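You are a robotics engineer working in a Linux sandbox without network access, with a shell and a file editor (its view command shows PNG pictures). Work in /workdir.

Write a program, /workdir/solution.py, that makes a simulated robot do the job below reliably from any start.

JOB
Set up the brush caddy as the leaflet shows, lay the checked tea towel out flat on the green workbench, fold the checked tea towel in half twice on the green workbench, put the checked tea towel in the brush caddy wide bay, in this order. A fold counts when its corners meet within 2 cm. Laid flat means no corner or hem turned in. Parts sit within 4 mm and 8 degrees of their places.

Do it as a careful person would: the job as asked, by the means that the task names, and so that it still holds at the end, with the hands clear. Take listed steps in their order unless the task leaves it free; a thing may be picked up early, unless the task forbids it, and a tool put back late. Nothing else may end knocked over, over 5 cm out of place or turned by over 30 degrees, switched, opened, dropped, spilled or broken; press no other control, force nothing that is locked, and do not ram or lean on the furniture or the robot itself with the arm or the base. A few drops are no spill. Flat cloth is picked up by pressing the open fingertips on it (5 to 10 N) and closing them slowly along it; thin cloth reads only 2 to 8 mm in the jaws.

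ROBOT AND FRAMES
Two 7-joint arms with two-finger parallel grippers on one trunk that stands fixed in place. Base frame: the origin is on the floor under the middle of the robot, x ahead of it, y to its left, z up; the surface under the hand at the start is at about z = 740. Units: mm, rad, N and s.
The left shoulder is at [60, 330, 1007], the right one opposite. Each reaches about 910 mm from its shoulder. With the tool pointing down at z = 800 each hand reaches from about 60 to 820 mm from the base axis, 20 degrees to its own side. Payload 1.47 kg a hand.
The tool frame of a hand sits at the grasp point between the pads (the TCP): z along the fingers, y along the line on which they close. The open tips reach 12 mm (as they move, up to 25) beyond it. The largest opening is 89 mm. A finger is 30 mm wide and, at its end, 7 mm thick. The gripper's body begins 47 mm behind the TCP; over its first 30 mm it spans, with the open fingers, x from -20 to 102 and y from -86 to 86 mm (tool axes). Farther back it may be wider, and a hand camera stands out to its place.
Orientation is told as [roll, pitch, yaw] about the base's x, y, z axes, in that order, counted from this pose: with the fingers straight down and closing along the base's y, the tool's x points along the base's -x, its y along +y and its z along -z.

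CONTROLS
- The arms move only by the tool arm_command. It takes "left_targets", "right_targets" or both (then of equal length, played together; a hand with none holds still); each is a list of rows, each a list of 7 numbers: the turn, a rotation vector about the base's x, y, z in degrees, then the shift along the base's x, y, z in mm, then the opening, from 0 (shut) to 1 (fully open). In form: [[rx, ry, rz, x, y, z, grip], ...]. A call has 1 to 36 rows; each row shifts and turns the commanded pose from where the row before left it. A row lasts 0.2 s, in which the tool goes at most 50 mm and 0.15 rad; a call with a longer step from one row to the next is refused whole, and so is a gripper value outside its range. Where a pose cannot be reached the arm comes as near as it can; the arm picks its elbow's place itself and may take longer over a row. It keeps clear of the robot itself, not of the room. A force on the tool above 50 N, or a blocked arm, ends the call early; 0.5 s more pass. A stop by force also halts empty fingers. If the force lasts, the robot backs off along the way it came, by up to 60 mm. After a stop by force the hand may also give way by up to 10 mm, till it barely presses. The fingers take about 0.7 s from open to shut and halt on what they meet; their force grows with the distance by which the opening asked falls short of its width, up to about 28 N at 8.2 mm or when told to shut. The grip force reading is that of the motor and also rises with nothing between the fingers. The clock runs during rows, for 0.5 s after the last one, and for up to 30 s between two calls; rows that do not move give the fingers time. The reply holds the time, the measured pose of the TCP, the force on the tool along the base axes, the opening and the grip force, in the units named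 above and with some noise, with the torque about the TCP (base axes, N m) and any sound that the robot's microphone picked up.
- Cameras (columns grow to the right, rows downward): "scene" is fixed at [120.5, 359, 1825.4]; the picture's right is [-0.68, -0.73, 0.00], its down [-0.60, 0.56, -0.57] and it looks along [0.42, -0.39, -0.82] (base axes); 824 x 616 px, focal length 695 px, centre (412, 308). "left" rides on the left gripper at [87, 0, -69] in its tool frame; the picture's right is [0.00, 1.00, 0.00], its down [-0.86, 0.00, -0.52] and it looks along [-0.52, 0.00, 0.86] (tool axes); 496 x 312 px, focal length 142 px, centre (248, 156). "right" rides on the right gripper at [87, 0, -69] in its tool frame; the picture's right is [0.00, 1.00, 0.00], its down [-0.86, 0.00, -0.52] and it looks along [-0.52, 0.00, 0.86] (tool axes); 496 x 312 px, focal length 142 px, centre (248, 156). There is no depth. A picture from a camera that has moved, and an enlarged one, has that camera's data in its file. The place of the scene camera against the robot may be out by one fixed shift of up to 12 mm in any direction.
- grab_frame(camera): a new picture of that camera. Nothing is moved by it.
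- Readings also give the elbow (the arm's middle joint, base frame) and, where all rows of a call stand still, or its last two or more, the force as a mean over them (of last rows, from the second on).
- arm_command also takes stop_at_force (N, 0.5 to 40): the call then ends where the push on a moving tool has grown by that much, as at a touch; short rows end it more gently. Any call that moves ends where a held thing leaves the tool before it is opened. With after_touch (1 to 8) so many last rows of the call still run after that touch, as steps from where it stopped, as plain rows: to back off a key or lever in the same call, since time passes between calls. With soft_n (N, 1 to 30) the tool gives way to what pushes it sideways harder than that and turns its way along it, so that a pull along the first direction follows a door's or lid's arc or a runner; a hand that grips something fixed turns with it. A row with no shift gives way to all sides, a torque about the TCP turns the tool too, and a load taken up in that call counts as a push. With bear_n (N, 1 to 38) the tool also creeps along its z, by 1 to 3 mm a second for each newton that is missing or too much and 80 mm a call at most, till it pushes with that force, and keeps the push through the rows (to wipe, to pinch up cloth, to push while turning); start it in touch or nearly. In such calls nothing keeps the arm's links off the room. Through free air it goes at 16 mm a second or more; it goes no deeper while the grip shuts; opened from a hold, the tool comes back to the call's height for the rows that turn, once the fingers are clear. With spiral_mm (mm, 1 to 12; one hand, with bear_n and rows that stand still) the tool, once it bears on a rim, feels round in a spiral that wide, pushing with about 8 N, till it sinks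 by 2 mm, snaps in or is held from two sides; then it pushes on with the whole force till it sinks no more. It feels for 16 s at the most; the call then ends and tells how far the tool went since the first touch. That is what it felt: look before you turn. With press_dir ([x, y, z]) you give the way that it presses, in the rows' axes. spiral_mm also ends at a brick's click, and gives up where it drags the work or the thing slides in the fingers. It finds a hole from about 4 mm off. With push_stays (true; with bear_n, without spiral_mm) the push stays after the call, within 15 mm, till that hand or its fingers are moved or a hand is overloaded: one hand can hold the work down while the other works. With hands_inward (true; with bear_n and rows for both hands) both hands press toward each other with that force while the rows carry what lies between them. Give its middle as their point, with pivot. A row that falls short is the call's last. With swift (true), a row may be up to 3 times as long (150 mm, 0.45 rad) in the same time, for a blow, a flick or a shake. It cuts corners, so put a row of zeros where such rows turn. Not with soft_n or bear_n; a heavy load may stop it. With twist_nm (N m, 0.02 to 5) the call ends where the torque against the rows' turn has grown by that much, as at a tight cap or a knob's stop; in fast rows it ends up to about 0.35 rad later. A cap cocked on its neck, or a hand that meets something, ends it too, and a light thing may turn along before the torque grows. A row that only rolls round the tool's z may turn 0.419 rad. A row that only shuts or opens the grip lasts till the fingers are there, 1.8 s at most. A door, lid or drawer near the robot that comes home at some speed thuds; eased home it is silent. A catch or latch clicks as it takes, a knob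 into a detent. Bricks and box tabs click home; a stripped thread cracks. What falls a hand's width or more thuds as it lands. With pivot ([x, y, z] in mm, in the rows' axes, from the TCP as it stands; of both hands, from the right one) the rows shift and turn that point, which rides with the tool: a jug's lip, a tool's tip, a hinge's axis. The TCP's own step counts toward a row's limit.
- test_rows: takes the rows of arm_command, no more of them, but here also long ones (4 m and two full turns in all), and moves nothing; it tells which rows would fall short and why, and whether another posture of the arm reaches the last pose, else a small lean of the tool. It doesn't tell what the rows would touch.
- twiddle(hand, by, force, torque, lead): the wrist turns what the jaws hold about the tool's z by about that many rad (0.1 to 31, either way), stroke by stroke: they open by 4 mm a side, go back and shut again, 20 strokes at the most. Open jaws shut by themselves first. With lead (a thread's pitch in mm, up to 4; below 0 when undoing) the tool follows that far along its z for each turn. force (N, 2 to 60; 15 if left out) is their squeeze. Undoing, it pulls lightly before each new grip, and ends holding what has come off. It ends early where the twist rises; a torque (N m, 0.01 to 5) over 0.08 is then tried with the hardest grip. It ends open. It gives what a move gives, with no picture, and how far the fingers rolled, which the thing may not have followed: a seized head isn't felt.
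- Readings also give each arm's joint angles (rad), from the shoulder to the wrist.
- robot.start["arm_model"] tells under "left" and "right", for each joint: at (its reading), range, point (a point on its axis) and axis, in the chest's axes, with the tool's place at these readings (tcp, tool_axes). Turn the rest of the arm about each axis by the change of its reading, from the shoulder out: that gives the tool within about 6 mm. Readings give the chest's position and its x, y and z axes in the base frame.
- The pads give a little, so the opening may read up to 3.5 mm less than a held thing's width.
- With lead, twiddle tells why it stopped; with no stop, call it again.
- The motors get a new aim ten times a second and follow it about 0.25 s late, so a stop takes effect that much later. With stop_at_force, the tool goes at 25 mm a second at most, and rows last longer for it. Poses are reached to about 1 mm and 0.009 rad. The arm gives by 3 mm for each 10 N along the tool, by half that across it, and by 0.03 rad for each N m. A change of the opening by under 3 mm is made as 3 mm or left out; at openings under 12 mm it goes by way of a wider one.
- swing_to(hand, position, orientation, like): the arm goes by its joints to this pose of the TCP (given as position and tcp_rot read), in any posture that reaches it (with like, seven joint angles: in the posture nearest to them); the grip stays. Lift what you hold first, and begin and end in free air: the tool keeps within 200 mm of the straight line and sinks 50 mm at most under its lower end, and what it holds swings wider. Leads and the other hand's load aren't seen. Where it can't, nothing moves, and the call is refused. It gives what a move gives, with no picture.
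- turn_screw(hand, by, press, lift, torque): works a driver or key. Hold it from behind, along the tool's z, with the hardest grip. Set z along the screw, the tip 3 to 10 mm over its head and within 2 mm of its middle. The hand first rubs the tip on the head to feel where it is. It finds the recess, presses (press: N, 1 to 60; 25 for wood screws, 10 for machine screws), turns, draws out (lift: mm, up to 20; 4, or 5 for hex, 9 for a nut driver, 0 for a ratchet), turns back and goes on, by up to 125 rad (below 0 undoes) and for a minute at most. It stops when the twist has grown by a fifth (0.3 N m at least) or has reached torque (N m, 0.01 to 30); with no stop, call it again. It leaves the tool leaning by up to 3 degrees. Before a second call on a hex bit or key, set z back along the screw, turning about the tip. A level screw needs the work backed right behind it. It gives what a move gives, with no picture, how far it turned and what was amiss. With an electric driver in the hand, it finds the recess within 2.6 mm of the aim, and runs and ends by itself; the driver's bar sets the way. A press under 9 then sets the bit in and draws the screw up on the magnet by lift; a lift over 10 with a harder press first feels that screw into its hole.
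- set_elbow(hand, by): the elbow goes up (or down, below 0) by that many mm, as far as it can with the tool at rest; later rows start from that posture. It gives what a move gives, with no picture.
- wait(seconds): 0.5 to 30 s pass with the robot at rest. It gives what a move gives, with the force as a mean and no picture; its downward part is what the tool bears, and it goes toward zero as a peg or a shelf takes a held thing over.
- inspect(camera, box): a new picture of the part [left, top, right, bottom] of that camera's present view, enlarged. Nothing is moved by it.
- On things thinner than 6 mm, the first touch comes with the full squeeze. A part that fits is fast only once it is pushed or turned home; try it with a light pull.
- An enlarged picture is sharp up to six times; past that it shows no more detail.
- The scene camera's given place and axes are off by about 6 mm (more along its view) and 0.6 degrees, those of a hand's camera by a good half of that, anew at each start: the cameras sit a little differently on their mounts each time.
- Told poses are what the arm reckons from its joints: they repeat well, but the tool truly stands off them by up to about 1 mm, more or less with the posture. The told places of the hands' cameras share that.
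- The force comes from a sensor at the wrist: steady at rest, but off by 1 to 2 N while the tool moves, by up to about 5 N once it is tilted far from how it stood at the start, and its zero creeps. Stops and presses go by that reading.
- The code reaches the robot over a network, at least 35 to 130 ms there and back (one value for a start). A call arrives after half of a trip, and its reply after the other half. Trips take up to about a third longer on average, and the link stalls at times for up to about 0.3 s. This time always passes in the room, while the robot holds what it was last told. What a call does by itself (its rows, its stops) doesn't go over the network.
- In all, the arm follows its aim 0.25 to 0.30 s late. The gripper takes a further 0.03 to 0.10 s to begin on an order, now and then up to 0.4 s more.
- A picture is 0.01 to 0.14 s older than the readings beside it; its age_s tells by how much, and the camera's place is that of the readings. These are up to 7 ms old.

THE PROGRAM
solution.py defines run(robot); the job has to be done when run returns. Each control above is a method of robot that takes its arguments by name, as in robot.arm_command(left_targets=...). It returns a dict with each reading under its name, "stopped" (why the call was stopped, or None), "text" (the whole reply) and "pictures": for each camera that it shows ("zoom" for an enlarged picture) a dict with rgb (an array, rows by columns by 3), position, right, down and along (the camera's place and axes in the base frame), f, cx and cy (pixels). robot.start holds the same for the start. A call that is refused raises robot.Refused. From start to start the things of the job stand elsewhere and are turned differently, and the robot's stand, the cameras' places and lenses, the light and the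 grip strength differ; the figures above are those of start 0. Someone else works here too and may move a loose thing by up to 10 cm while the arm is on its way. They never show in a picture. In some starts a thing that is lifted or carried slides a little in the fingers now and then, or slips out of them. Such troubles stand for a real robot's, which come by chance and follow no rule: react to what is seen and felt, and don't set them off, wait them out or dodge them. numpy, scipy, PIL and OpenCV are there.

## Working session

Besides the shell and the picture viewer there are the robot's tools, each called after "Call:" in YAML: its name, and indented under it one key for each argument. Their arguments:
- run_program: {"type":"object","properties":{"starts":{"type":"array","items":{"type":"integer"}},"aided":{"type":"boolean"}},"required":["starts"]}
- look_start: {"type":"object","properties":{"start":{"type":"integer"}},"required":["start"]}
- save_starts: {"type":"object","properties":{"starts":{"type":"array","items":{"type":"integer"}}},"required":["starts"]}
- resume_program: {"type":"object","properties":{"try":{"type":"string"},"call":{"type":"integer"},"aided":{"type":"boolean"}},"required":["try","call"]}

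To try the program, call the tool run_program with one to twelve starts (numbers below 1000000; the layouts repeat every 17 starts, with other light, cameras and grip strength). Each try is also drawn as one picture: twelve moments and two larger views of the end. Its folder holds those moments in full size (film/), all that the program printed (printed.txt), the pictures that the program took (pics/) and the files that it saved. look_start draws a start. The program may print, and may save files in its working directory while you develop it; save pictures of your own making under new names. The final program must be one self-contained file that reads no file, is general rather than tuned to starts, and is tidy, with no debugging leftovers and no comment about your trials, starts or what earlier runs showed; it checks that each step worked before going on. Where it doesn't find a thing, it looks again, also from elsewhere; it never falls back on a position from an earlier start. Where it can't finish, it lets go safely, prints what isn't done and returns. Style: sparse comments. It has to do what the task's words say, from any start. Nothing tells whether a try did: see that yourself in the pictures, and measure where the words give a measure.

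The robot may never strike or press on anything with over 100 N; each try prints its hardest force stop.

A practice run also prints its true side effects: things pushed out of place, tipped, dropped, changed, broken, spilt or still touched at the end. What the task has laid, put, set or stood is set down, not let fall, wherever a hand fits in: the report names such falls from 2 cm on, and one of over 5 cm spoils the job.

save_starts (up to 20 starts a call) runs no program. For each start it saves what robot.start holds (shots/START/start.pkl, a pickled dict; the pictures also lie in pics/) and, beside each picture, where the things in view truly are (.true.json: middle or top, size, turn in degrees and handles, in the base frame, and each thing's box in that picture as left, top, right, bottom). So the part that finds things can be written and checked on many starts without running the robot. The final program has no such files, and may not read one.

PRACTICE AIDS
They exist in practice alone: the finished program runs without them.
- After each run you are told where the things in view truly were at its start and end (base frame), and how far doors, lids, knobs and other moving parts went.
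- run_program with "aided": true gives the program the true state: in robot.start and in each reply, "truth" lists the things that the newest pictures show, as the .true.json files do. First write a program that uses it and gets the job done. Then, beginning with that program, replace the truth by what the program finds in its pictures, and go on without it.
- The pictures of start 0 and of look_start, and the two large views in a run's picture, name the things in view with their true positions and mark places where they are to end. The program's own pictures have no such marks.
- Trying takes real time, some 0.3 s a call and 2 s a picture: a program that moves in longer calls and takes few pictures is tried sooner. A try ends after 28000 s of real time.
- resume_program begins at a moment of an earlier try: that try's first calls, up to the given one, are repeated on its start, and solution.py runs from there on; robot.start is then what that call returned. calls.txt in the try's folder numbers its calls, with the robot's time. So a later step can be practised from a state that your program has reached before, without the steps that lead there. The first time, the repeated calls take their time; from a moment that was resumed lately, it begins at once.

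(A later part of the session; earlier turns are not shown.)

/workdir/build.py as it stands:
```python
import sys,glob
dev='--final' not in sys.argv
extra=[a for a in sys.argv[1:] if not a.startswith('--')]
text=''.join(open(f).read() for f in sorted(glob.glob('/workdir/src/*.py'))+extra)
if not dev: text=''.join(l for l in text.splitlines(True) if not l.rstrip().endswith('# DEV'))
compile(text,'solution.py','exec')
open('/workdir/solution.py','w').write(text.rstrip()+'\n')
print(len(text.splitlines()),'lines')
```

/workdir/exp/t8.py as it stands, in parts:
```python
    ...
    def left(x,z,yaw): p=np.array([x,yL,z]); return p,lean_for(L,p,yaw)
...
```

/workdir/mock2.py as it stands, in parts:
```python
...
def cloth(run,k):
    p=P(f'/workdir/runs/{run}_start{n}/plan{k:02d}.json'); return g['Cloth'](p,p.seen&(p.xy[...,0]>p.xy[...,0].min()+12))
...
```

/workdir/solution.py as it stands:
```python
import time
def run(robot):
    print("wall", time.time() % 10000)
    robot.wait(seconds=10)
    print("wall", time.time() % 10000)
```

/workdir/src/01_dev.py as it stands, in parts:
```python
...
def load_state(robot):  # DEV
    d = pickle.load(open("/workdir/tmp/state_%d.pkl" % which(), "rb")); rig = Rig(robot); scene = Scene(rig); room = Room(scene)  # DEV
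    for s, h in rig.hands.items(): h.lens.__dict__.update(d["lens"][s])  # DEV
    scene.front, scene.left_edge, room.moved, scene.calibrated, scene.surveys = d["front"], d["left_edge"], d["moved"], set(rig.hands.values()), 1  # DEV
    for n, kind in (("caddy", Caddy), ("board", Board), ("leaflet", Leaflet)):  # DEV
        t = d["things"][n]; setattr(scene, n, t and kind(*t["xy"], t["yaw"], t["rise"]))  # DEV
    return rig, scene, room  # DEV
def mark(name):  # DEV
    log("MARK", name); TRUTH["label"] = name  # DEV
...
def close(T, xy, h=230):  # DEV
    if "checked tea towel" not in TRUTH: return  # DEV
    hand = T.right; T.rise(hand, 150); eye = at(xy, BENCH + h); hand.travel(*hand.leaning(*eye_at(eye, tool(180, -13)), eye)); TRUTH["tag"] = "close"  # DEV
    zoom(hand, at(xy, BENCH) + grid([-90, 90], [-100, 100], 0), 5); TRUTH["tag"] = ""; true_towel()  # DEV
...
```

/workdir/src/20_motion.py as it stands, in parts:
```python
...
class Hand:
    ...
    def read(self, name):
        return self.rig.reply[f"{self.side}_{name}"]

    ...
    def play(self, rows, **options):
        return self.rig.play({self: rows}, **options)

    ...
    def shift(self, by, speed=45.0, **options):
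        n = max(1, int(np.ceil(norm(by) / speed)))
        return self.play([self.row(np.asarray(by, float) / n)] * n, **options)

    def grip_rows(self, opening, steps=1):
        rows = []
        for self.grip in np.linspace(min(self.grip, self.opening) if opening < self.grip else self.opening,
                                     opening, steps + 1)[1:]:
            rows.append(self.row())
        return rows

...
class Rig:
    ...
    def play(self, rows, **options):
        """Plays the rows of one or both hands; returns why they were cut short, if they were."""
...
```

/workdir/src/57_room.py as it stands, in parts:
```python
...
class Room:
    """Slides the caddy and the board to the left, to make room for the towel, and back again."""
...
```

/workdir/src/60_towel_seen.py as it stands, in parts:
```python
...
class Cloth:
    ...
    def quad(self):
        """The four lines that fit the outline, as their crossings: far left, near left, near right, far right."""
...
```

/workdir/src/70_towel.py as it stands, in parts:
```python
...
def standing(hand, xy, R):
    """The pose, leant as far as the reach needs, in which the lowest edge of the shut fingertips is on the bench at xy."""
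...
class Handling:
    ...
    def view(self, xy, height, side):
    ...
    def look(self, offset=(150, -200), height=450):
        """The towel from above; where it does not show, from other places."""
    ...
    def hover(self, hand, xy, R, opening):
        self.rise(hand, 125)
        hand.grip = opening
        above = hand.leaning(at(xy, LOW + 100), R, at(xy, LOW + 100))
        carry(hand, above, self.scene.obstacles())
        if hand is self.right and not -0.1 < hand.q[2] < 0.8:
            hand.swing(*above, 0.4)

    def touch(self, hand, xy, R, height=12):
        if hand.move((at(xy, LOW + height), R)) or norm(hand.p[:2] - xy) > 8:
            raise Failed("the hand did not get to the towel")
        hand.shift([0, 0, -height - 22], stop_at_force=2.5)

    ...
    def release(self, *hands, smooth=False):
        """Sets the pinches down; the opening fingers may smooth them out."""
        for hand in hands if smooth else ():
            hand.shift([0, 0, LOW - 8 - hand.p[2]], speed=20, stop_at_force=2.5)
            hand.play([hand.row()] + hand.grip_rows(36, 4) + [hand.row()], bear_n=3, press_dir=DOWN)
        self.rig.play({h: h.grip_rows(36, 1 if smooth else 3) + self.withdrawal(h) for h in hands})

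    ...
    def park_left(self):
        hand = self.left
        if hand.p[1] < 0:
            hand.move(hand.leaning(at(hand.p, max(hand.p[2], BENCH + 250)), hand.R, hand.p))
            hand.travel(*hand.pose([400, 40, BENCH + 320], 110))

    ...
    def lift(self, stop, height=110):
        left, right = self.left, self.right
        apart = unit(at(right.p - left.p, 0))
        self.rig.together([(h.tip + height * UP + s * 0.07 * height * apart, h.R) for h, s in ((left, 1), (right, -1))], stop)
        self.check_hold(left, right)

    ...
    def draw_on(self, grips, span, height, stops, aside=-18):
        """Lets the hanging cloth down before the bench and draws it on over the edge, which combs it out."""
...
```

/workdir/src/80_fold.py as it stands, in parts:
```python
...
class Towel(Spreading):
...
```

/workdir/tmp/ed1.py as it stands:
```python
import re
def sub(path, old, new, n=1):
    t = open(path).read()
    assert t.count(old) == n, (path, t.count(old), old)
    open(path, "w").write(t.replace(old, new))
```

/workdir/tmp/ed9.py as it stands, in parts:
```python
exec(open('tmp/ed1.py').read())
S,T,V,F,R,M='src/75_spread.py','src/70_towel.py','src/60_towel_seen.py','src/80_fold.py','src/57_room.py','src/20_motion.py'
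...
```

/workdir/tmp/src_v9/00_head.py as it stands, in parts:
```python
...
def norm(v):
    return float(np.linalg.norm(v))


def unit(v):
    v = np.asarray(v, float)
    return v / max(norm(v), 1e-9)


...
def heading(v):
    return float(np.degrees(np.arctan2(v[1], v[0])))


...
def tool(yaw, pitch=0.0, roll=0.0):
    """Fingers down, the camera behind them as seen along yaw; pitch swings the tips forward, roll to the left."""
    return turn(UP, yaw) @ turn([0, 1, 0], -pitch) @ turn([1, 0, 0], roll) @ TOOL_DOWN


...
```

```bash
cd /workdir && grep -n -B2 -A6 ' 708.8 s' runs/089_start87/calls.txt; cat > tmp/exp.py <<'E'
def pop_variant():
    L=open('/workdir/tmp/queue.txt').read().strip().split('\n')
    open('/workdir/tmp/queue.txt','w').write('\n'.join(L[1:]))
    return L[0]
def layers(T,hand,xy,R,opening=43,until=16,rise=6,force=11,steps=5,shut=2):
    p,R=standing(hand,xy,R); T.hover(hand,p[:2],R,opening); T.touch(hand,p[:2],R,20)
    hand.play([hand.row()]*2+hand.grip_rows(until,steps)+[hand.row()],bear_n=force,press_dir=DOWN)
    spy(T,'gathered',at(xy,BENCH),70)
    hand.play([hand.row(rise*UP)]+hand.grip_rows(0,shut)+[hand.row()]*2+[hand.row(4*UP)]+[hand.row()]*2)
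    log("PINCH",hand.side,hand.tip,hand.yaw,0,hand.opening,hand.read("grip_force"))
    spy(T,'shut',at(xy,BENCH),70)
def fold2(self,cloth,L={},R={},off=(0,0),drop=0,pitches=(-30,10),up=4,inset=16):
    corners=cloth.quad(); left,right=corners[:2].mean(0)+[off[0],0],corners[2:].mean(0)+off
    aside=unit(left-right); on_hems=right+inset*aside,tool(heading(aside),pitches[1])
    self.hover(self.right,on_hems[0],standing(self.right,*on_hems)[1],R.get('opening',43))
    layers(self,self.left,left-16*aside,tool(heading(aside),pitches[0]),**L); self.left.shift(up*UP)
    layers(self,self.right,*on_hems,**R)
    grips,span=[tool(90,pitch) for pitch in pitches],norm((self.left.tip-self.right.tip)[:2])
    pair=self.pair
    def lower(grips,span,ahead,height,back=0.,aside=-18):
        a,b=pair(grips,span,ahead,height,back,aside)
        return [a,(b[0]-[drop*(height<40),0,drop*(height>=40)],b[1])]
    self.pair=lower
    self.lift(self.pair(grips,span,130,165,aside=-105),60); spy(self,"quarters")
    self.draw_on(grips,span,165,((136,18,18),(148,9,18)),-105)
    self.release(self.right,self.left); self.park_left()
@guard
def run(robot):
    rig,scene,room=load_state(robot); T=Towel(scene); v=pop_variant(); log('VARIANT',v); print(v)
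    strip=T.view(T.home+(150,-200),450,Room.SIDE-20); mark('fold2')
    eval('fold2(T,strip,%s)'%v)
    sq=T.look(); say('fold2',sq)
    for l in open('log.txt'):
        if l.startswith(('PINCH','SAY')) : print(l.strip())
E
cat > tmp/queue.txt <<'E'
R=dict()
R=dict(opening=86,until=45,rise=16,steps=7,shut=4)
R=dict(opening=86,until=24,rise=6,steps=10),drop=22
R=dict(force=18)
R=dict(opening=62,until=28,rise=10,steps=6,shut=3)
E
python3 build.py && cat tmp/exp.py >> solution.py
```

```text
452-452 704.8 s arm_command
453-453 705.6 s arm_command
454:454 708.8 s arm_command
455-455 708.9 s inspect
456-456 709.0 s inspect
457-457 709.0 s inspect
458-458 709.1 s inspect
459-459 712.8 s arm_command
460-460 713.8 s set_elbow
2611 lines
```

Call:
resume_program:
  try: "089_start87"
  call: 454
  aided: true

```text
start 87: the program ran to its end; ended at 766 s after 43 calls; force stops 0; side effects: none; picture: runs/092_start87/film.png
truly, at the start (base frame, mm): brush caddy middle [332.0, -84.0, 760.0], turned -94.0 degrees; caddy handle middle [583.0, -126.0, 791.0], turned -88.0 degrees; red tube middle [491.0, -3.0, 783.0], turned -88.0 degrees; red stencil brush middle [546.0, -51.0, 811.0], turned -88.0 degrees; paste stick middle [515.0, -102.0, 787.0], turned -134.0 degrees; yellow tube middle [492.0, -53.0, 783.0], turned -88.0 degrees; yellow stencil brush middle [543.0, 49.0, 811.0], turned -88.0 degrees; paste stick middle [506.0, -157.0, 787.0], turned -88.0 degrees; blue tube middle [647.0, 35.0, 754.0], turned -89.0 degrees; blue stencil brush middle [545.0, -1.0, 811.0], turned -88.0 degrees; paste stick middle [473.0, -315.0, 781.0], turned -117.0 degrees; checked tea towel middle [397.0, -476.0, 761.0], its own corners [[375.0, -360.0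, 741.0], [356.0, -478.0, 741.0], [386.0, -593.0, 741.0], [409.0, -405.0, 761.0]], 20% lying open; green workbench top [598.0, -348.0, 740.0], turned -90.0 degrees; brush caddy wide bay top [336.0, -29.0, 748.0], turned -94.0 degrees; small yellow t-shirt middle [469.0, 387.0, 772.0], its own corners (two of the hem, then the upper outer ends) [[378.0, 357.0, 746.0], [465.0, 349.0, 742.0], [543.0, 316.0, 743.0], [437.0, 482.0, 741.0]], the middle of its top edge [558.0, 433.0, 747.0], 23% lying open; brush board middle [533.0, -76.0, 758.0], turned -88.0 degrees
truly, at the end (base frame, mm): brush caddy middle [332.0, 21.0, 760.0], turned -94.0 degrees; caddy handle middle [329.0, -25.0, 793.0], turned 176.0 degrees; red tube middle [387.0, -58.0, 785.0], turned 47.0 degrees; red stencil brush middle [386.0, -60.0, 827.0], turned -89.0 degrees; paste stick middle [264.0, -99.0, 789.0], turned -150.0 degrees; yellow tube middle [328.0, -55.0, 785.0], turned 1.0 degrees; yellow stencil brush middle [328.0, -54.0, 827.0], turned -118.0 degrees; paste stick middle [324.0, -104.0, 789.0], turned -118.0 degrees; blue tube middle [267.0, -50.0, 785.0], turned -79.0 degrees; blue stencil brush middle [268.0, -50.0, 827.0], turned -104.0 degrees; paste stick middle [383.0, -109.0, 789.0], turned 168.0 degrees; checked tea towel middle [329.0, -371.0, 748.0], its own corners [[213.0, -371.0, 741.0], [280.0, -474.0, 741.0], [267.0, -461.0, 741.0], [255.0, -345.0, 741.0]], 32% lying open; green workbench top [598.0, -348.0, 740.0], turned -90.0 degrees; brush caddy wide bay top [336.0, 76.0, 748.0], turned -94.0 degrees; brush board middle [531.0, 13.0, 758.0], turned -88.0 degrees
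R=dict()
PINCH left [417.5, -356.9, 750.6] 89.03 0 2.4 21.3
PINCH right [414.6, -443.5, 750.5] 89.26 0 10.0 22.0
SAY fold2 [209.0, 202.0] [250.0, 251.0, 137.0, 144.0] 0.32 [123, 105, 49, 18, 131, 117] [1, 1, 1, 1]
```

Call:
resume_program:
  try: "089_start87"
  call: 454
  aided: true

```text
start 87: the program ran to its end; ended at 746 s after 28 calls; force stops 0; side effects: tea towel is still touched; picture: runs/093_start87/film.png
truly, at the start (base frame, mm): brush caddy middle [332.0, -84.0, 760.0], turned -94.0 degrees; caddy handle middle [583.0, -126.0, 791.0], turned -88.0 degrees; red tube middle [491.0, -3.0, 783.0], turned -88.0 degrees; red stencil brush middle [546.0, -51.0, 811.0], turned -88.0 degrees; paste stick middle [515.0, -102.0, 787.0], turned -134.0 degrees; yellow tube middle [492.0, -53.0, 783.0], turned -88.0 degrees; yellow stencil brush middle [543.0, 49.0, 811.0], turned -88.0 degrees; paste stick middle [506.0, -157.0, 787.0], turned -88.0 degrees; blue tube middle [647.0, 35.0, 754.0], turned -89.0 degrees; blue stencil brush middle [545.0, -1.0, 811.0], turned -88.0 degrees; paste stick middle [473.0, -315.0, 781.0], turned -117.0 degrees; checked tea towel middle [397.0, -476.0, 761.0], its own corners [[375.0, -360.0, 741.0], [356.0, -478.0, 741.0], [386.0, -593.0, 741.0], [409.0, -405.0, 761.0]], 20% lying open; green workbench top [598.0, -348.0, 740.0], turned -90.0 degrees; brush caddy wide bay top [336.0, -29.0, 748.0], turned -94.0 degrees; small yellow t-shirt middle [469.0, 387.0, 772.0], its own corners (two of the hem, then the upper outer ends) [[378.0, 357.0, 746.0], [465.0, 349.0, 742.0], [543.0, 316.0, 743.0], [437.0, 482.0, 741.0]], the middle of its top edge [558.0, 433.0, 747.0], 23% lying open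; brush board middle [533.0, -76.0, 758.0], turned -88.0 degrees
truly, at the end (base frame, mm): brush caddy middle [332.0, 21.0, 760.0], turned -94.0 degrees; caddy handle middle [329.0, -25.0, 793.0], turned 176.0 degrees; red tube middle [387.0, -58.0, 785.0], turned 47.0 degrees; red stencil brush middle [386.0, -60.0, 827.0], turned -89.0 degrees; paste stick middle [264.0, -99.0, 789.0], turned -150.0 degrees; yellow tube middle [328.0, -55.0, 785.0], turned 1.0 degrees; yellow stencil brush middle [328.0, -54.0, 827.0], turned -118.0 degrees; paste stick middle [324.0, -104.0, 789.0], turned -118.0 degrees; blue tube middle [267.0, -50.0, 785.0], turned -79.0 degrees; blue stencil brush middle [268.0, -50.0, 827.0], turned -104.0 degrees; paste stick middle [383.0, -109.0, 789.0], turned 168.0 degrees; checked tea towel middle [394.0, -356.0, 806.0], its own corners [[357.0, -389.0, 741.0], [361.0, -390.0, 743.0], [462.0, -390.0, 742.0], [461.0, -389.0, 741.0]], 13% lying open; green workbench top [598.0, -348.0, 740.0], turned -90.0 degrees; brush caddy wide bay top [336.0, 76.0, 748.0], turned -94.0 degrees; caddy leaflet middle [734.0, -432.0, 873.0], turned -86.0 degrees; brush board middle [531.0, 13.0, 758.0], turned -88.0 degrees
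R=dict(opening=86,until=45,rise=16,steps=7,shut=4)
FAILED Failed('the towel slipped out')
```

```bash
cd /workdir && for r in 092 093; do grep -E '^(SPY|PINCH|TOWEL)| [lr] [0-9]+ \[' runs/${r}_start87/log.txt | sed -E 's/rt[0-9]+ //; s/j3 [-0-9.]+//; s/.press_dir.*//' | cut -c1-170 | tail -32; done; cat > tmp/sp.py <<'E'
import sys,glob,cv2,numpy as np
rows=[]; W=380
for r in sys.argv[1:]:
    d=glob.glob(f'runs/{r}_*')[0]; fs=[f for f in sorted(glob.glob(d+'/pics/*.png'),key=lambda f:int(f.split('/')[-1].split('_')[0])) if '/000_' not in f]; ims=[]
    for l in [l.split() for l in open(d+'/log.txt') if l.startswith('SPY')][:5]:
        im=cv2.resize(cv2.imread(fs[int(l[2])-1]),(W,W*3//4),interpolation=cv2.INTER_AREA); cv2.putText(im,r+' '+l[1],(2,18),0,.6,(0,255,255),2); ims.append(im)
    rows.append(np.hstack(ims+[np.zeros((W*3//4,W,3),np.uint8)]*(5-len(ims))))
cv2.imwrite('tmp/m.png',np.vstack(rows))
E
python3 tmp/sp.py 092 093
```

```text
   . 723.4 l 1 [417.8, -345.2, 770.5] y89 l30  F [-0.2, -0.6, 1.4] g 43.2 0.1 {'stop_at_force': 2.5} stopped in row 1 (left hand): the force on the tool changed by as muc
   . 726.2 l 8 [418.6, -348.4, 771.2] y89 l31  F [-1.5, -0.6, 11.4] g 16.0 2.0 {'bear_n': 11, 
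SPY gathered 6 [[257, -456, 741], [261, -457, 743], [574, -465, 744], [571, -465, 741]] 0.48 [5, 317, 314, 313, 310, 4] 16.0 43.6
   . 729.3 l 8 [417.6, -345.1, 770.9] y89 l30  F [0.0, -0.8, 1.7] g 2.4 21.3  
PINCH left [417.5, -356.9, 750.6] 89.03 0 2.4 21.3
SPY shut 7 [[260, -454, 741], [264, -455, 743], [571, -454, 746], [568, -454, 741]] 0.47 [5, 311, 308, 307, 304, 6] 2.4 43.6
   . 730.3 l 1 [417.4, -344.9, 774.7] y89 l30  F [-0.4, -0.4, 0.7] g 2.4 20.2  
   . 731.1 r 1 [415.4, -447.8, 865.3] y89 l10  F [-0.7, 0.8, -0.3] g 43.6 0.1  
   . 731.9 r 1 [415.4, -447.9, 866.8] y89 l10  F [-0.9, 0.4, -0.1] g 43.6 0.1  
   . 733.0 r 2 [414.6, -447.3, 786.1] y89 l10  F [-0.3, 0.2, -0.3] g 43.6 0.0  
   . 734.6 r 1 [415.2, -447.8, 768.7] y89 l10  F [-1.0, 0.6, 1.2] g 43.6 0.1 {'stop_at_force': 2.5} stopped in row 1 (right hand): the force on the tool changed by as muc
   . 737.9 r 8 [416.5, -449.3, 769.3] y89 l10  F [-3.0, 1.6, 12.9] g 16.0 2.5 {'bear_n': 11, 
SPY gathered 8 [[277, -470, 741], [281, -470, 743], [561, -460, 745], [558, -461, 741]] 0.45 [4, 284, 281, 280, 277, 5] 2.4 16.0
   . 740.9 r 8 [414.5, -447.5, 773.6] y89 l10  F [-0.6, 0.4, -0.3] g 10.0 22.0  
PINCH right [414.6, -443.5, 750.5] 89.26 0 10.0 22.0
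SPY shut 9 [[277, -469, 741], [281, -470, 743], [556, -464, 746], [556, -462, 741]] 0.45 [5, 279, 279, 275, 275, 5] 2.4 10.0
   . 742.8 l 5 [391.8, -338.1, 925.3] y90 l30  F [-0.3, -0.3, 0.8] g 2.0 21.1  
   . 742.8 r 5 [392.0, -441.7, 928.4] y90 l10  F [-1.1, -0.1, -0.3] g 10.0 23.0  
SPY quarters 10 [[393, -423, 741], [406, -451, 772], [410, -456, 760], [436, -388, 741]] 0.11 [44, 42, 55, 14, 76, 75] 2.0 10.0
   . 745.2 l 8 [192.8, -338.5, 920.1] y102 l50  F [0.5, -0.8, -0.7] g 2.0 19.8  
   . 745.2 r 8 [194.8, -441.1, 922.5] y86 l43  F [-0.5, 0.5, 0.1] g 10.4 22.8  
   . 748.1 l 6 [192.5, -337.9, 816.1] y102 l50  F [0.2, -0.7, -0.2] g 2.0 20.5  
   . 748.1 r 6 [194.2, -440.3, 816.2] y86 l43  F [-0.9, 0.5, 0.0] g 10.4 22.9  
   . 752.1 l 11 [417.2, -339.4, 771.6] y95 l35  F [-1.7, -0.3, 4.8] g 2.4 21.2  
   . 752.1 r 11 [417.0, -441.5, 770.9] y88 l20  F [-1.0, 0.2, -0.2] g 10.0 22.7  
   . 755.5 r 6 [432.2, -449.8, 867.9] y88 l20  F [-0.9, 0.7, -0.1] g 36.0 0.0  
   . 755.5 l 6 [430.4, -313.1, 859.6] y95 l34  F [-0.1, -0.7, 0.1] g 36.0 0.1  
   . 757.5 l 3 [430.0, -313.2, 988.3] y95 l34  F [-0.3, -0.7, 0.1] g 36.0 0.1  
   . 760.7 l 9 [400.8, 39.0, 1060.9] y110 l0  F [-0.3, -0.6, 0.3] g 36.0 0.1  
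   . 761.5 r 1 [431.8, -449.8, 889.7] y88 l20  F [-1.4, 0.6, -0.4] g 36.0 0.2  
   . 765.4 r 16 [343.0, -444.8, 1102.1] y-180 l13  F [-1.1, 0.4, -0.2] g 88.4 0.1  
TOWEL [[213, -371, 741], [280, -474, 741], [267, -461, 741], [255, -345, 741]] 0.32 773.0 [123.0, 18.0, 117.0, 49.0]
   . 709.6 r 1 [343.0, -445.2, 1103.3] y180 l12  F [-1.0, 0.4, -0.2] g 88.8 0.0  
TOWEL [[254, -467, 741], [258, -469, 743], [574, -475, 745], [572, -474, 741]] 0.5 749.0 [5.0, 316.0, 5.0, 318.0]
   . 713.7 r 14 [415.0, -458.6, 866.1] y89 l10  F [-0.9, 0.1, -0.1] g 85.6 0.1  
   . 714.6 r 0 [414.7, -458.7, 866.1] y89 l10  F [-0.8, 0.1, 0.0] g 85.6 0.1 {'elbow': [-1.351, -0.171, 0.92, 2.454, 0.368, 0.901, 0.895]} right hand out of reach, approa
   . 715.5 r 1 [414.6, -458.7, 866.1] y89 l10  F [-0.7, 0.3, -0.2] g 85.6 0.0  
   . 717.2 r 0 [415.0, -458.4, 866.0] y89 l10  F [-0.8, 0.5, -0.2] g 85.6 0.1 {'swing': [-0.602, -0.106, 0.176, 2.464, 0.234, 0.866, 1.005]} 
   . 720.6 l 10 [417.9, -344.7, 867.3] y89 l30  F [-0.5, -0.3, 0.2] g 42.8 0.0  
   . 722.2 l 1 [415.7, -343.8, 864.4] y89 l30  F [-0.2, -0.4, 0.3] g 42.8 0.0  
   . 723.3 l 2 [417.6, -346.3, 786.9] y89 l30  F [-0.2, -0.4, 1.1] g 42.8 0.1  
   . 724.9 l 1 [417.1, -345.9, 770.5] y89 l30  F [-0.2, -0.7, 1.6] g 42.8 0.3 {'stop_at_force': 2.5} stopped in row 1 (left hand): the force on the tool changed by as muc
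   . 727.3 l 8 [415.8, -349.0, 771.0] y89 l31  F [-3.1, 0.4, 11.4] g 15.6 2.2 {'bear_n': 11, 
SPY gathered 6 [[256, -459, 741], [260, -460, 743], [575, -469, 746], [572, -469, 741]] 0.49 [5, 319, 316, 315, 312, 6] 15.6 85.6
   . 734.9 l 8 [417.3, -345.7, 772.6] y89 l30  F [0.5, -0.9, 2.6] g 2.8 19.7  
PINCH left [417.0, -357.5, 752.3] 88.95 0 2.8 19.7
SPY shut 7 [[258, -453, 741], [262, -454, 743], [572, -463, 746], [570, -463, 741]] 0.48 [5, 314, 312, 310, 308, 5] 2.8 85.6
   . 735.8 l 1 [416.8, -345.4, 775.2] y89 l30  F [0.1, -0.8, 0.7] g 2.4 19.7  
   . 736.7 r 1 [415.0, -448.0, 865.7] y89 l10  F [-0.6, 0.3, 0.1] g 85.6 0.0  
   . 737.5 r 1 [415.1, -448.1, 865.8] y89 l10  F [-0.7, 0.3, -0.6] g 85.6 0.1  
   . 738.6 r 2 [414.7, -447.4, 785.8] y89 l10  F [-1.0, 0.2, -0.5] g 85.6 0.0  
   . 740.7 r 1 [415.4, -447.6, 758.5] y89 l10  F [-0.9, 0.4, 1.2] g 86.0 0.9 {'stop_at_force': 2.5} stopped in row 1 (right hand): the force on the tool changed by as muc
   . 743.5 r 10 [417.6, -449.4, 767.8] y89 l10  F [-1.7, -1.5, 10.2] g 45.2 2.9 {'bear_n': 11, 
SPY gathered 8 [[282, -475, 741], [286, -475, 743], [554, -478, 745], [552, -478, 741]] 0.44 [4, 272, 270, 268, 266, 4] 2.4 45.2
   . 744.5 r 10 [414.8, -447.5, 778.5] y89 l10  F [-1.2, 0.3, -0.2] g 44.0 0.0  stopped in row 1 (right hand): the held thing left the tool; the commanded pose is now the
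PINCH right [414.9, -443.5, 755.4] 88.91 0 44.0 0.0
SPY shut 9 [[280, -474, 741], [284, -474, 743], [553, -478, 745], [551, -479, 741]] 0.45 [4, 273, 271, 269, 267, 5] 2.4 44.0
   . 746.4 l 5 [391.7, -338.3, 925.6] y90 l30  F [-0.6, -0.5, 0.6] g 2.4 19.9  
   . 746.4 r 5 [391.9, -440.2, 928.6] y90 l10  F [-1.1, 0.6, -0.3] g 0.0 19.7  
```

View /workdir/tmp/m.png

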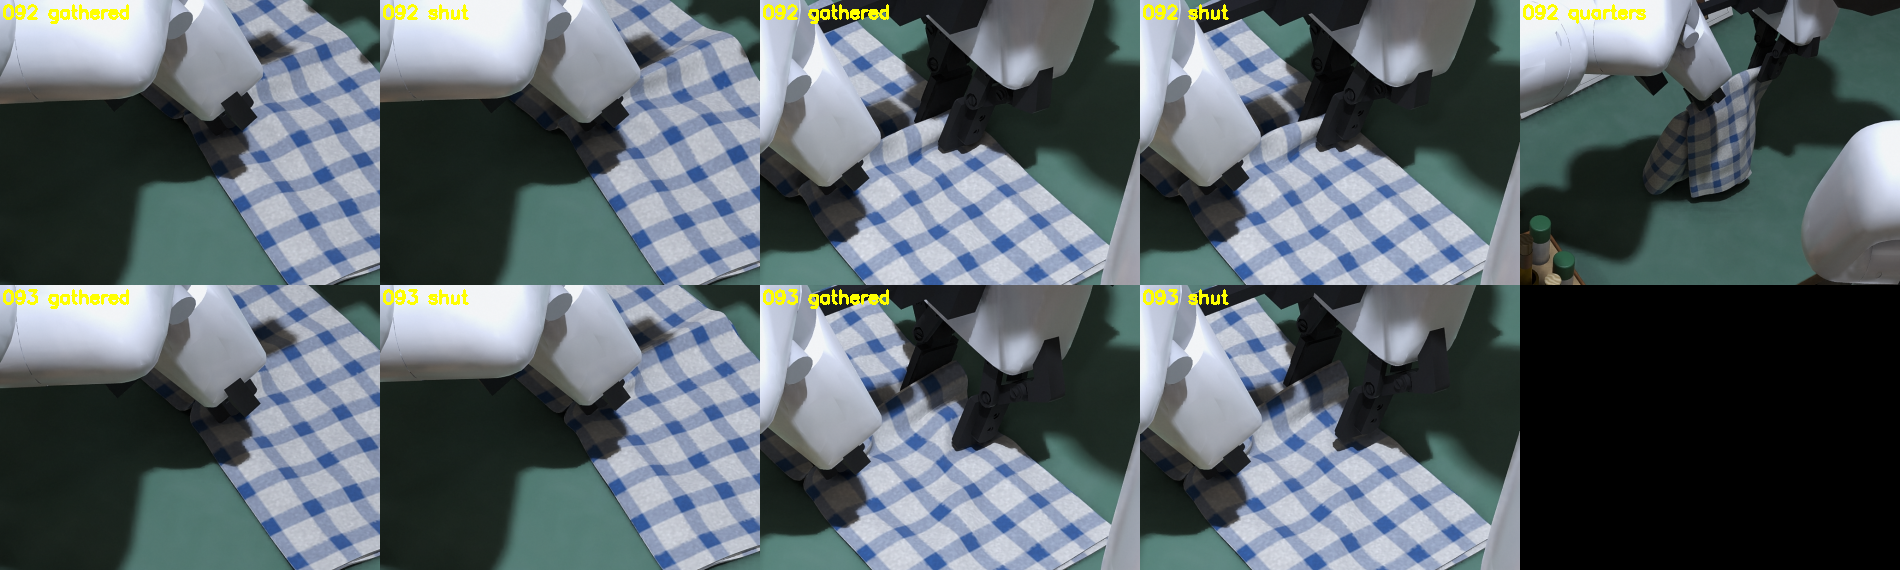

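```bash
cd /workdir && python3 - <<'E'
exec(open('tmp/ed1.py').read())
sub('tmp/exp.py',"""    hand.play([hand.row(rise*UP)]+hand.grip_rows(0,shut)+[hand.row()]*2+[hand.row(4*UP)]+[hand.row()]*2)
""","""    z=hand.p[2]; hand.shift(rise*UP)
    hand.play(hand.grip_rows(0,shut)+[hand.row()]*3)
""")
sub('tmp/exp.py',"up=4,inset","up=8,inset")
sub('tmp/exp.py',"    spy(T,'gathered',at(xy,BENCH),70)\n","    if hand is T.right: spy(T,'gathered',at(xy,BENCH),50)\n")
sub('tmp/exp.py',"    spy(T,'shut',at(xy,BENCH),70)\n","    if hand is T.right: spy(T,'shut',at(xy,BENCH),50)\n")
sub('tmp/exp.py',"sq=T.look(); say('fold2',sq)","sq=T.look(); say('fold2',sq); close(T,sq.centre+[40,0],260)")
E
cat > tmp/queue.txt <<'E'
R=dict(opening=86,until=24,rise=6,steps=10),drop=22
R=dict(opening=86,until=40,rise=16,steps=7,shut=4)
L=dict(opening=86,until=24,rise=6,steps=10),R=dict(opening=86,until=24,rise=6,steps=10)
E
python3 build.py && cat tmp/exp.py >> solution.py
```

```text
2611 lines
```

Call:
resume_program:
  try: "089_start87"
  call: 454
  aided: true

```text
start 87: the program ran to its end; ended at 776 s after 44 calls; force stops 0; side effects: none; picture: runs/094_start87/film.png
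truly, at the start (base frame, mm): brush caddy middle [332.0, -84.0, 760.0], turned -94.0 degrees; caddy handle middle [583.0, -126.0, 791.0], turned -88.0 degrees; red tube middle [491.0, -3.0, 783.0], turned -88.0 degrees; red stencil brush middle [546.0, -51.0, 811.0], turned -88.0 degrees; paste stick middle [515.0, -102.0, 787.0], turned -134.0 degrees; yellow tube middle [492.0, -53.0, 783.0], turned -88.0 degrees; yellow stencil brush middle [543.0, 49.0, 811.0], turned -88.0 degrees; paste stick middle [506.0, -157.0, 787.0], turned -88.0 degrees; blue tube middle [647.0, 35.0, 754.0], turned -89.0 degrees; blue stencil brush middle [545.0, -1.0, 811.0], turned -88.0 degrees; paste stick middle [473.0, -315.0, 781.0], turned -117.0 degrees; checked tea towel middle [397.0, -476.0, 761.0], its own corners [[375.0, -360.0, 741.0], [356.0, -478.0, 741.0], [386.0, -593.0, 741.0], [409.0, -405.0, 761.0]], 20% lying open; green workbench top [598.0, -348.0, 740.0], turned -90.0 degrees; brush caddy wide bay top [336.0, -29.0, 748.0], turned -94.0 degrees; small yellow t-shirt middle [469.0, 387.0, 772.0], its own corners (two of the hem, then the upper outer ends) [[378.0, 357.0, 746.0], [465.0, 349.0, 742.0], [543.0, 316.0, 743.0], [437.0, 482.0, 741.0]], the middle of its top edge [558.0, 433.0, 747.0], 23% lying open; brush board middle [533.0, -76.0, 758.0], turned -88.0 degrees
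truly, at the end (base frame, mm): brush caddy middle [332.0, 21.0, 760.0], turned -94.0 degrees; caddy handle middle [329.0, -25.0, 793.0], turned 176.0 degrees; red tube middle [387.0, -58.0, 785.0], turned 47.0 degrees; red stencil brush middle [386.0, -60.0, 827.0], turned -89.0 degrees; paste stick middle [264.0, -99.0, 789.0], turned -150.0 degrees; yellow tube middle [328.0, -55.0, 785.0], turned 1.0 degrees; yellow stencil brush middle [328.0, -54.0, 827.0], turned -118.0 degrees; paste stick middle [324.0, -104.0, 789.0], turned -118.0 degrees; blue tube middle [267.0, -50.0, 785.0], turned -79.0 degrees; blue stencil brush middle [268.0, -50.0, 827.0], turned -104.0 degrees; paste stick middle [383.0, -109.0, 789.0], turned 168.0 degrees; checked tea towel middle [342.0, -393.0, 745.0], its own corners [[269.0, -463.0, 747.0], [281.0, -462.0, 749.0], [276.0, -474.0, 741.0], [272.0, -471.0, 745.0]], 26% lying open; green workbench top [598.0, -348.0, 740.0], turned -90.0 degrees; brush caddy wide bay top [336.0, 76.0, 748.0], turned -94.0 degrees; brush board middle [531.0, 13.0, 758.0], turned -88.0 degrees; caddy leaflet middle [734.0, -432.0, 873.0], turned -86.0 degrees
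R=dict(opening=86,until=24,rise=6,steps=10),drop=22
FAILED KeyError('right')
```

Call:
resume_program:
  try: "089_start87"
  call: 454
  aided: true

```text
start 87: the program ran to its end; ended at 775 s after 44 calls; force stops 0; side effects: none; picture: runs/095_start87/film.png
truly, at the start (base frame, mm): brush caddy middle [332.0, -84.0, 760.0], turned -94.0 degrees; caddy handle middle [583.0, -126.0, 791.0], turned -88.0 degrees; red tube middle [491.0, -3.0, 783.0], turned -88.0 degrees; red stencil brush middle [546.0, -51.0, 811.0], turned -88.0 degrees; paste stick middle [515.0, -102.0, 787.0], turned -134.0 degrees; yellow tube middle [492.0, -53.0, 783.0], turned -88.0 degrees; yellow stencil brush middle [543.0, 49.0, 811.0], turned -88.0 degrees; paste stick middle [506.0, -157.0, 787.0], turned -88.0 degrees; blue tube middle [647.0, 35.0, 754.0], turned -89.0 degrees; blue stencil brush middle [545.0, -1.0, 811.0], turned -88.0 degrees; paste stick middle [473.0, -315.0, 781.0], turned -117.0 degrees; checked tea towel middle [397.0, -476.0, 761.0], its own corners [[375.0, -360.0, 741.0], [356.0, -478.0, 741.0], [386.0, -593.0, 741.0], [409.0, -405.0, 761.0]], 20% lying open; green workbench top [598.0, -348.0, 740.0], turned -90.0 degrees; brush caddy wide bay top [336.0, -29.0, 748.0], turned -94.0 degrees; small yellow t-shirt middle [469.0, 387.0, 772.0], its own corners (two of the hem, then the upper outer ends) [[378.0, 357.0, 746.0], [465.0, 349.0, 742.0], [543.0, 316.0, 743.0], [437.0, 482.0, 741.0]], the middle of its top edge [558.0, 433.0, 747.0], 23% lying open; brush board middle [533.0, -76.0, 758.0], turned -88.0 degrees
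truly, at the end (base frame, mm): brush caddy middle [332.0, 21.0, 760.0], turned -94.0 degrees; caddy handle middle [329.0, -25.0, 793.0], turned 176.0 degrees; red tube middle [387.0, -58.0, 785.0], turned 47.0 degrees; red stencil brush middle [386.0, -60.0, 827.0], turned -89.0 degrees; paste stick middle [264.0, -99.0, 789.0], turned -150.0 degrees; yellow tube middle [328.0, -55.0, 785.0], turned 1.0 degrees; yellow stencil brush middle [328.0, -54.0, 827.0], turned -118.0 degrees; paste stick middle [324.0, -104.0, 789.0], turned -118.0 degrees; blue tube middle [267.0, -50.0, 785.0], turned -79.0 degrees; blue stencil brush middle [268.0, -50.0, 827.0], turned -104.0 degrees; paste stick middle [383.0, -109.0, 789.0], turned 168.0 degrees; checked tea towel middle [352.0, -398.0, 745.0], its own corners [[257.0, -446.0, 748.0], [285.0, -467.0, 744.0], [297.0, -486.0, 741.0], [289.0, -481.0, 743.0]], 27% lying open; green workbench top [598.0, -348.0, 740.0], turned -90.0 degrees; brush caddy wide bay top [336.0, 76.0, 748.0], turned -94.0 degrees; brush board middle [531.0, 13.0, 758.0], turned -88.0 degrees; caddy leaflet middle [734.0, -432.0, 873.0], turned -86.0 degrees
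R=dict(opening=86,until=40,rise=16,steps=7,shut=4)
FAILED KeyError('right')
```

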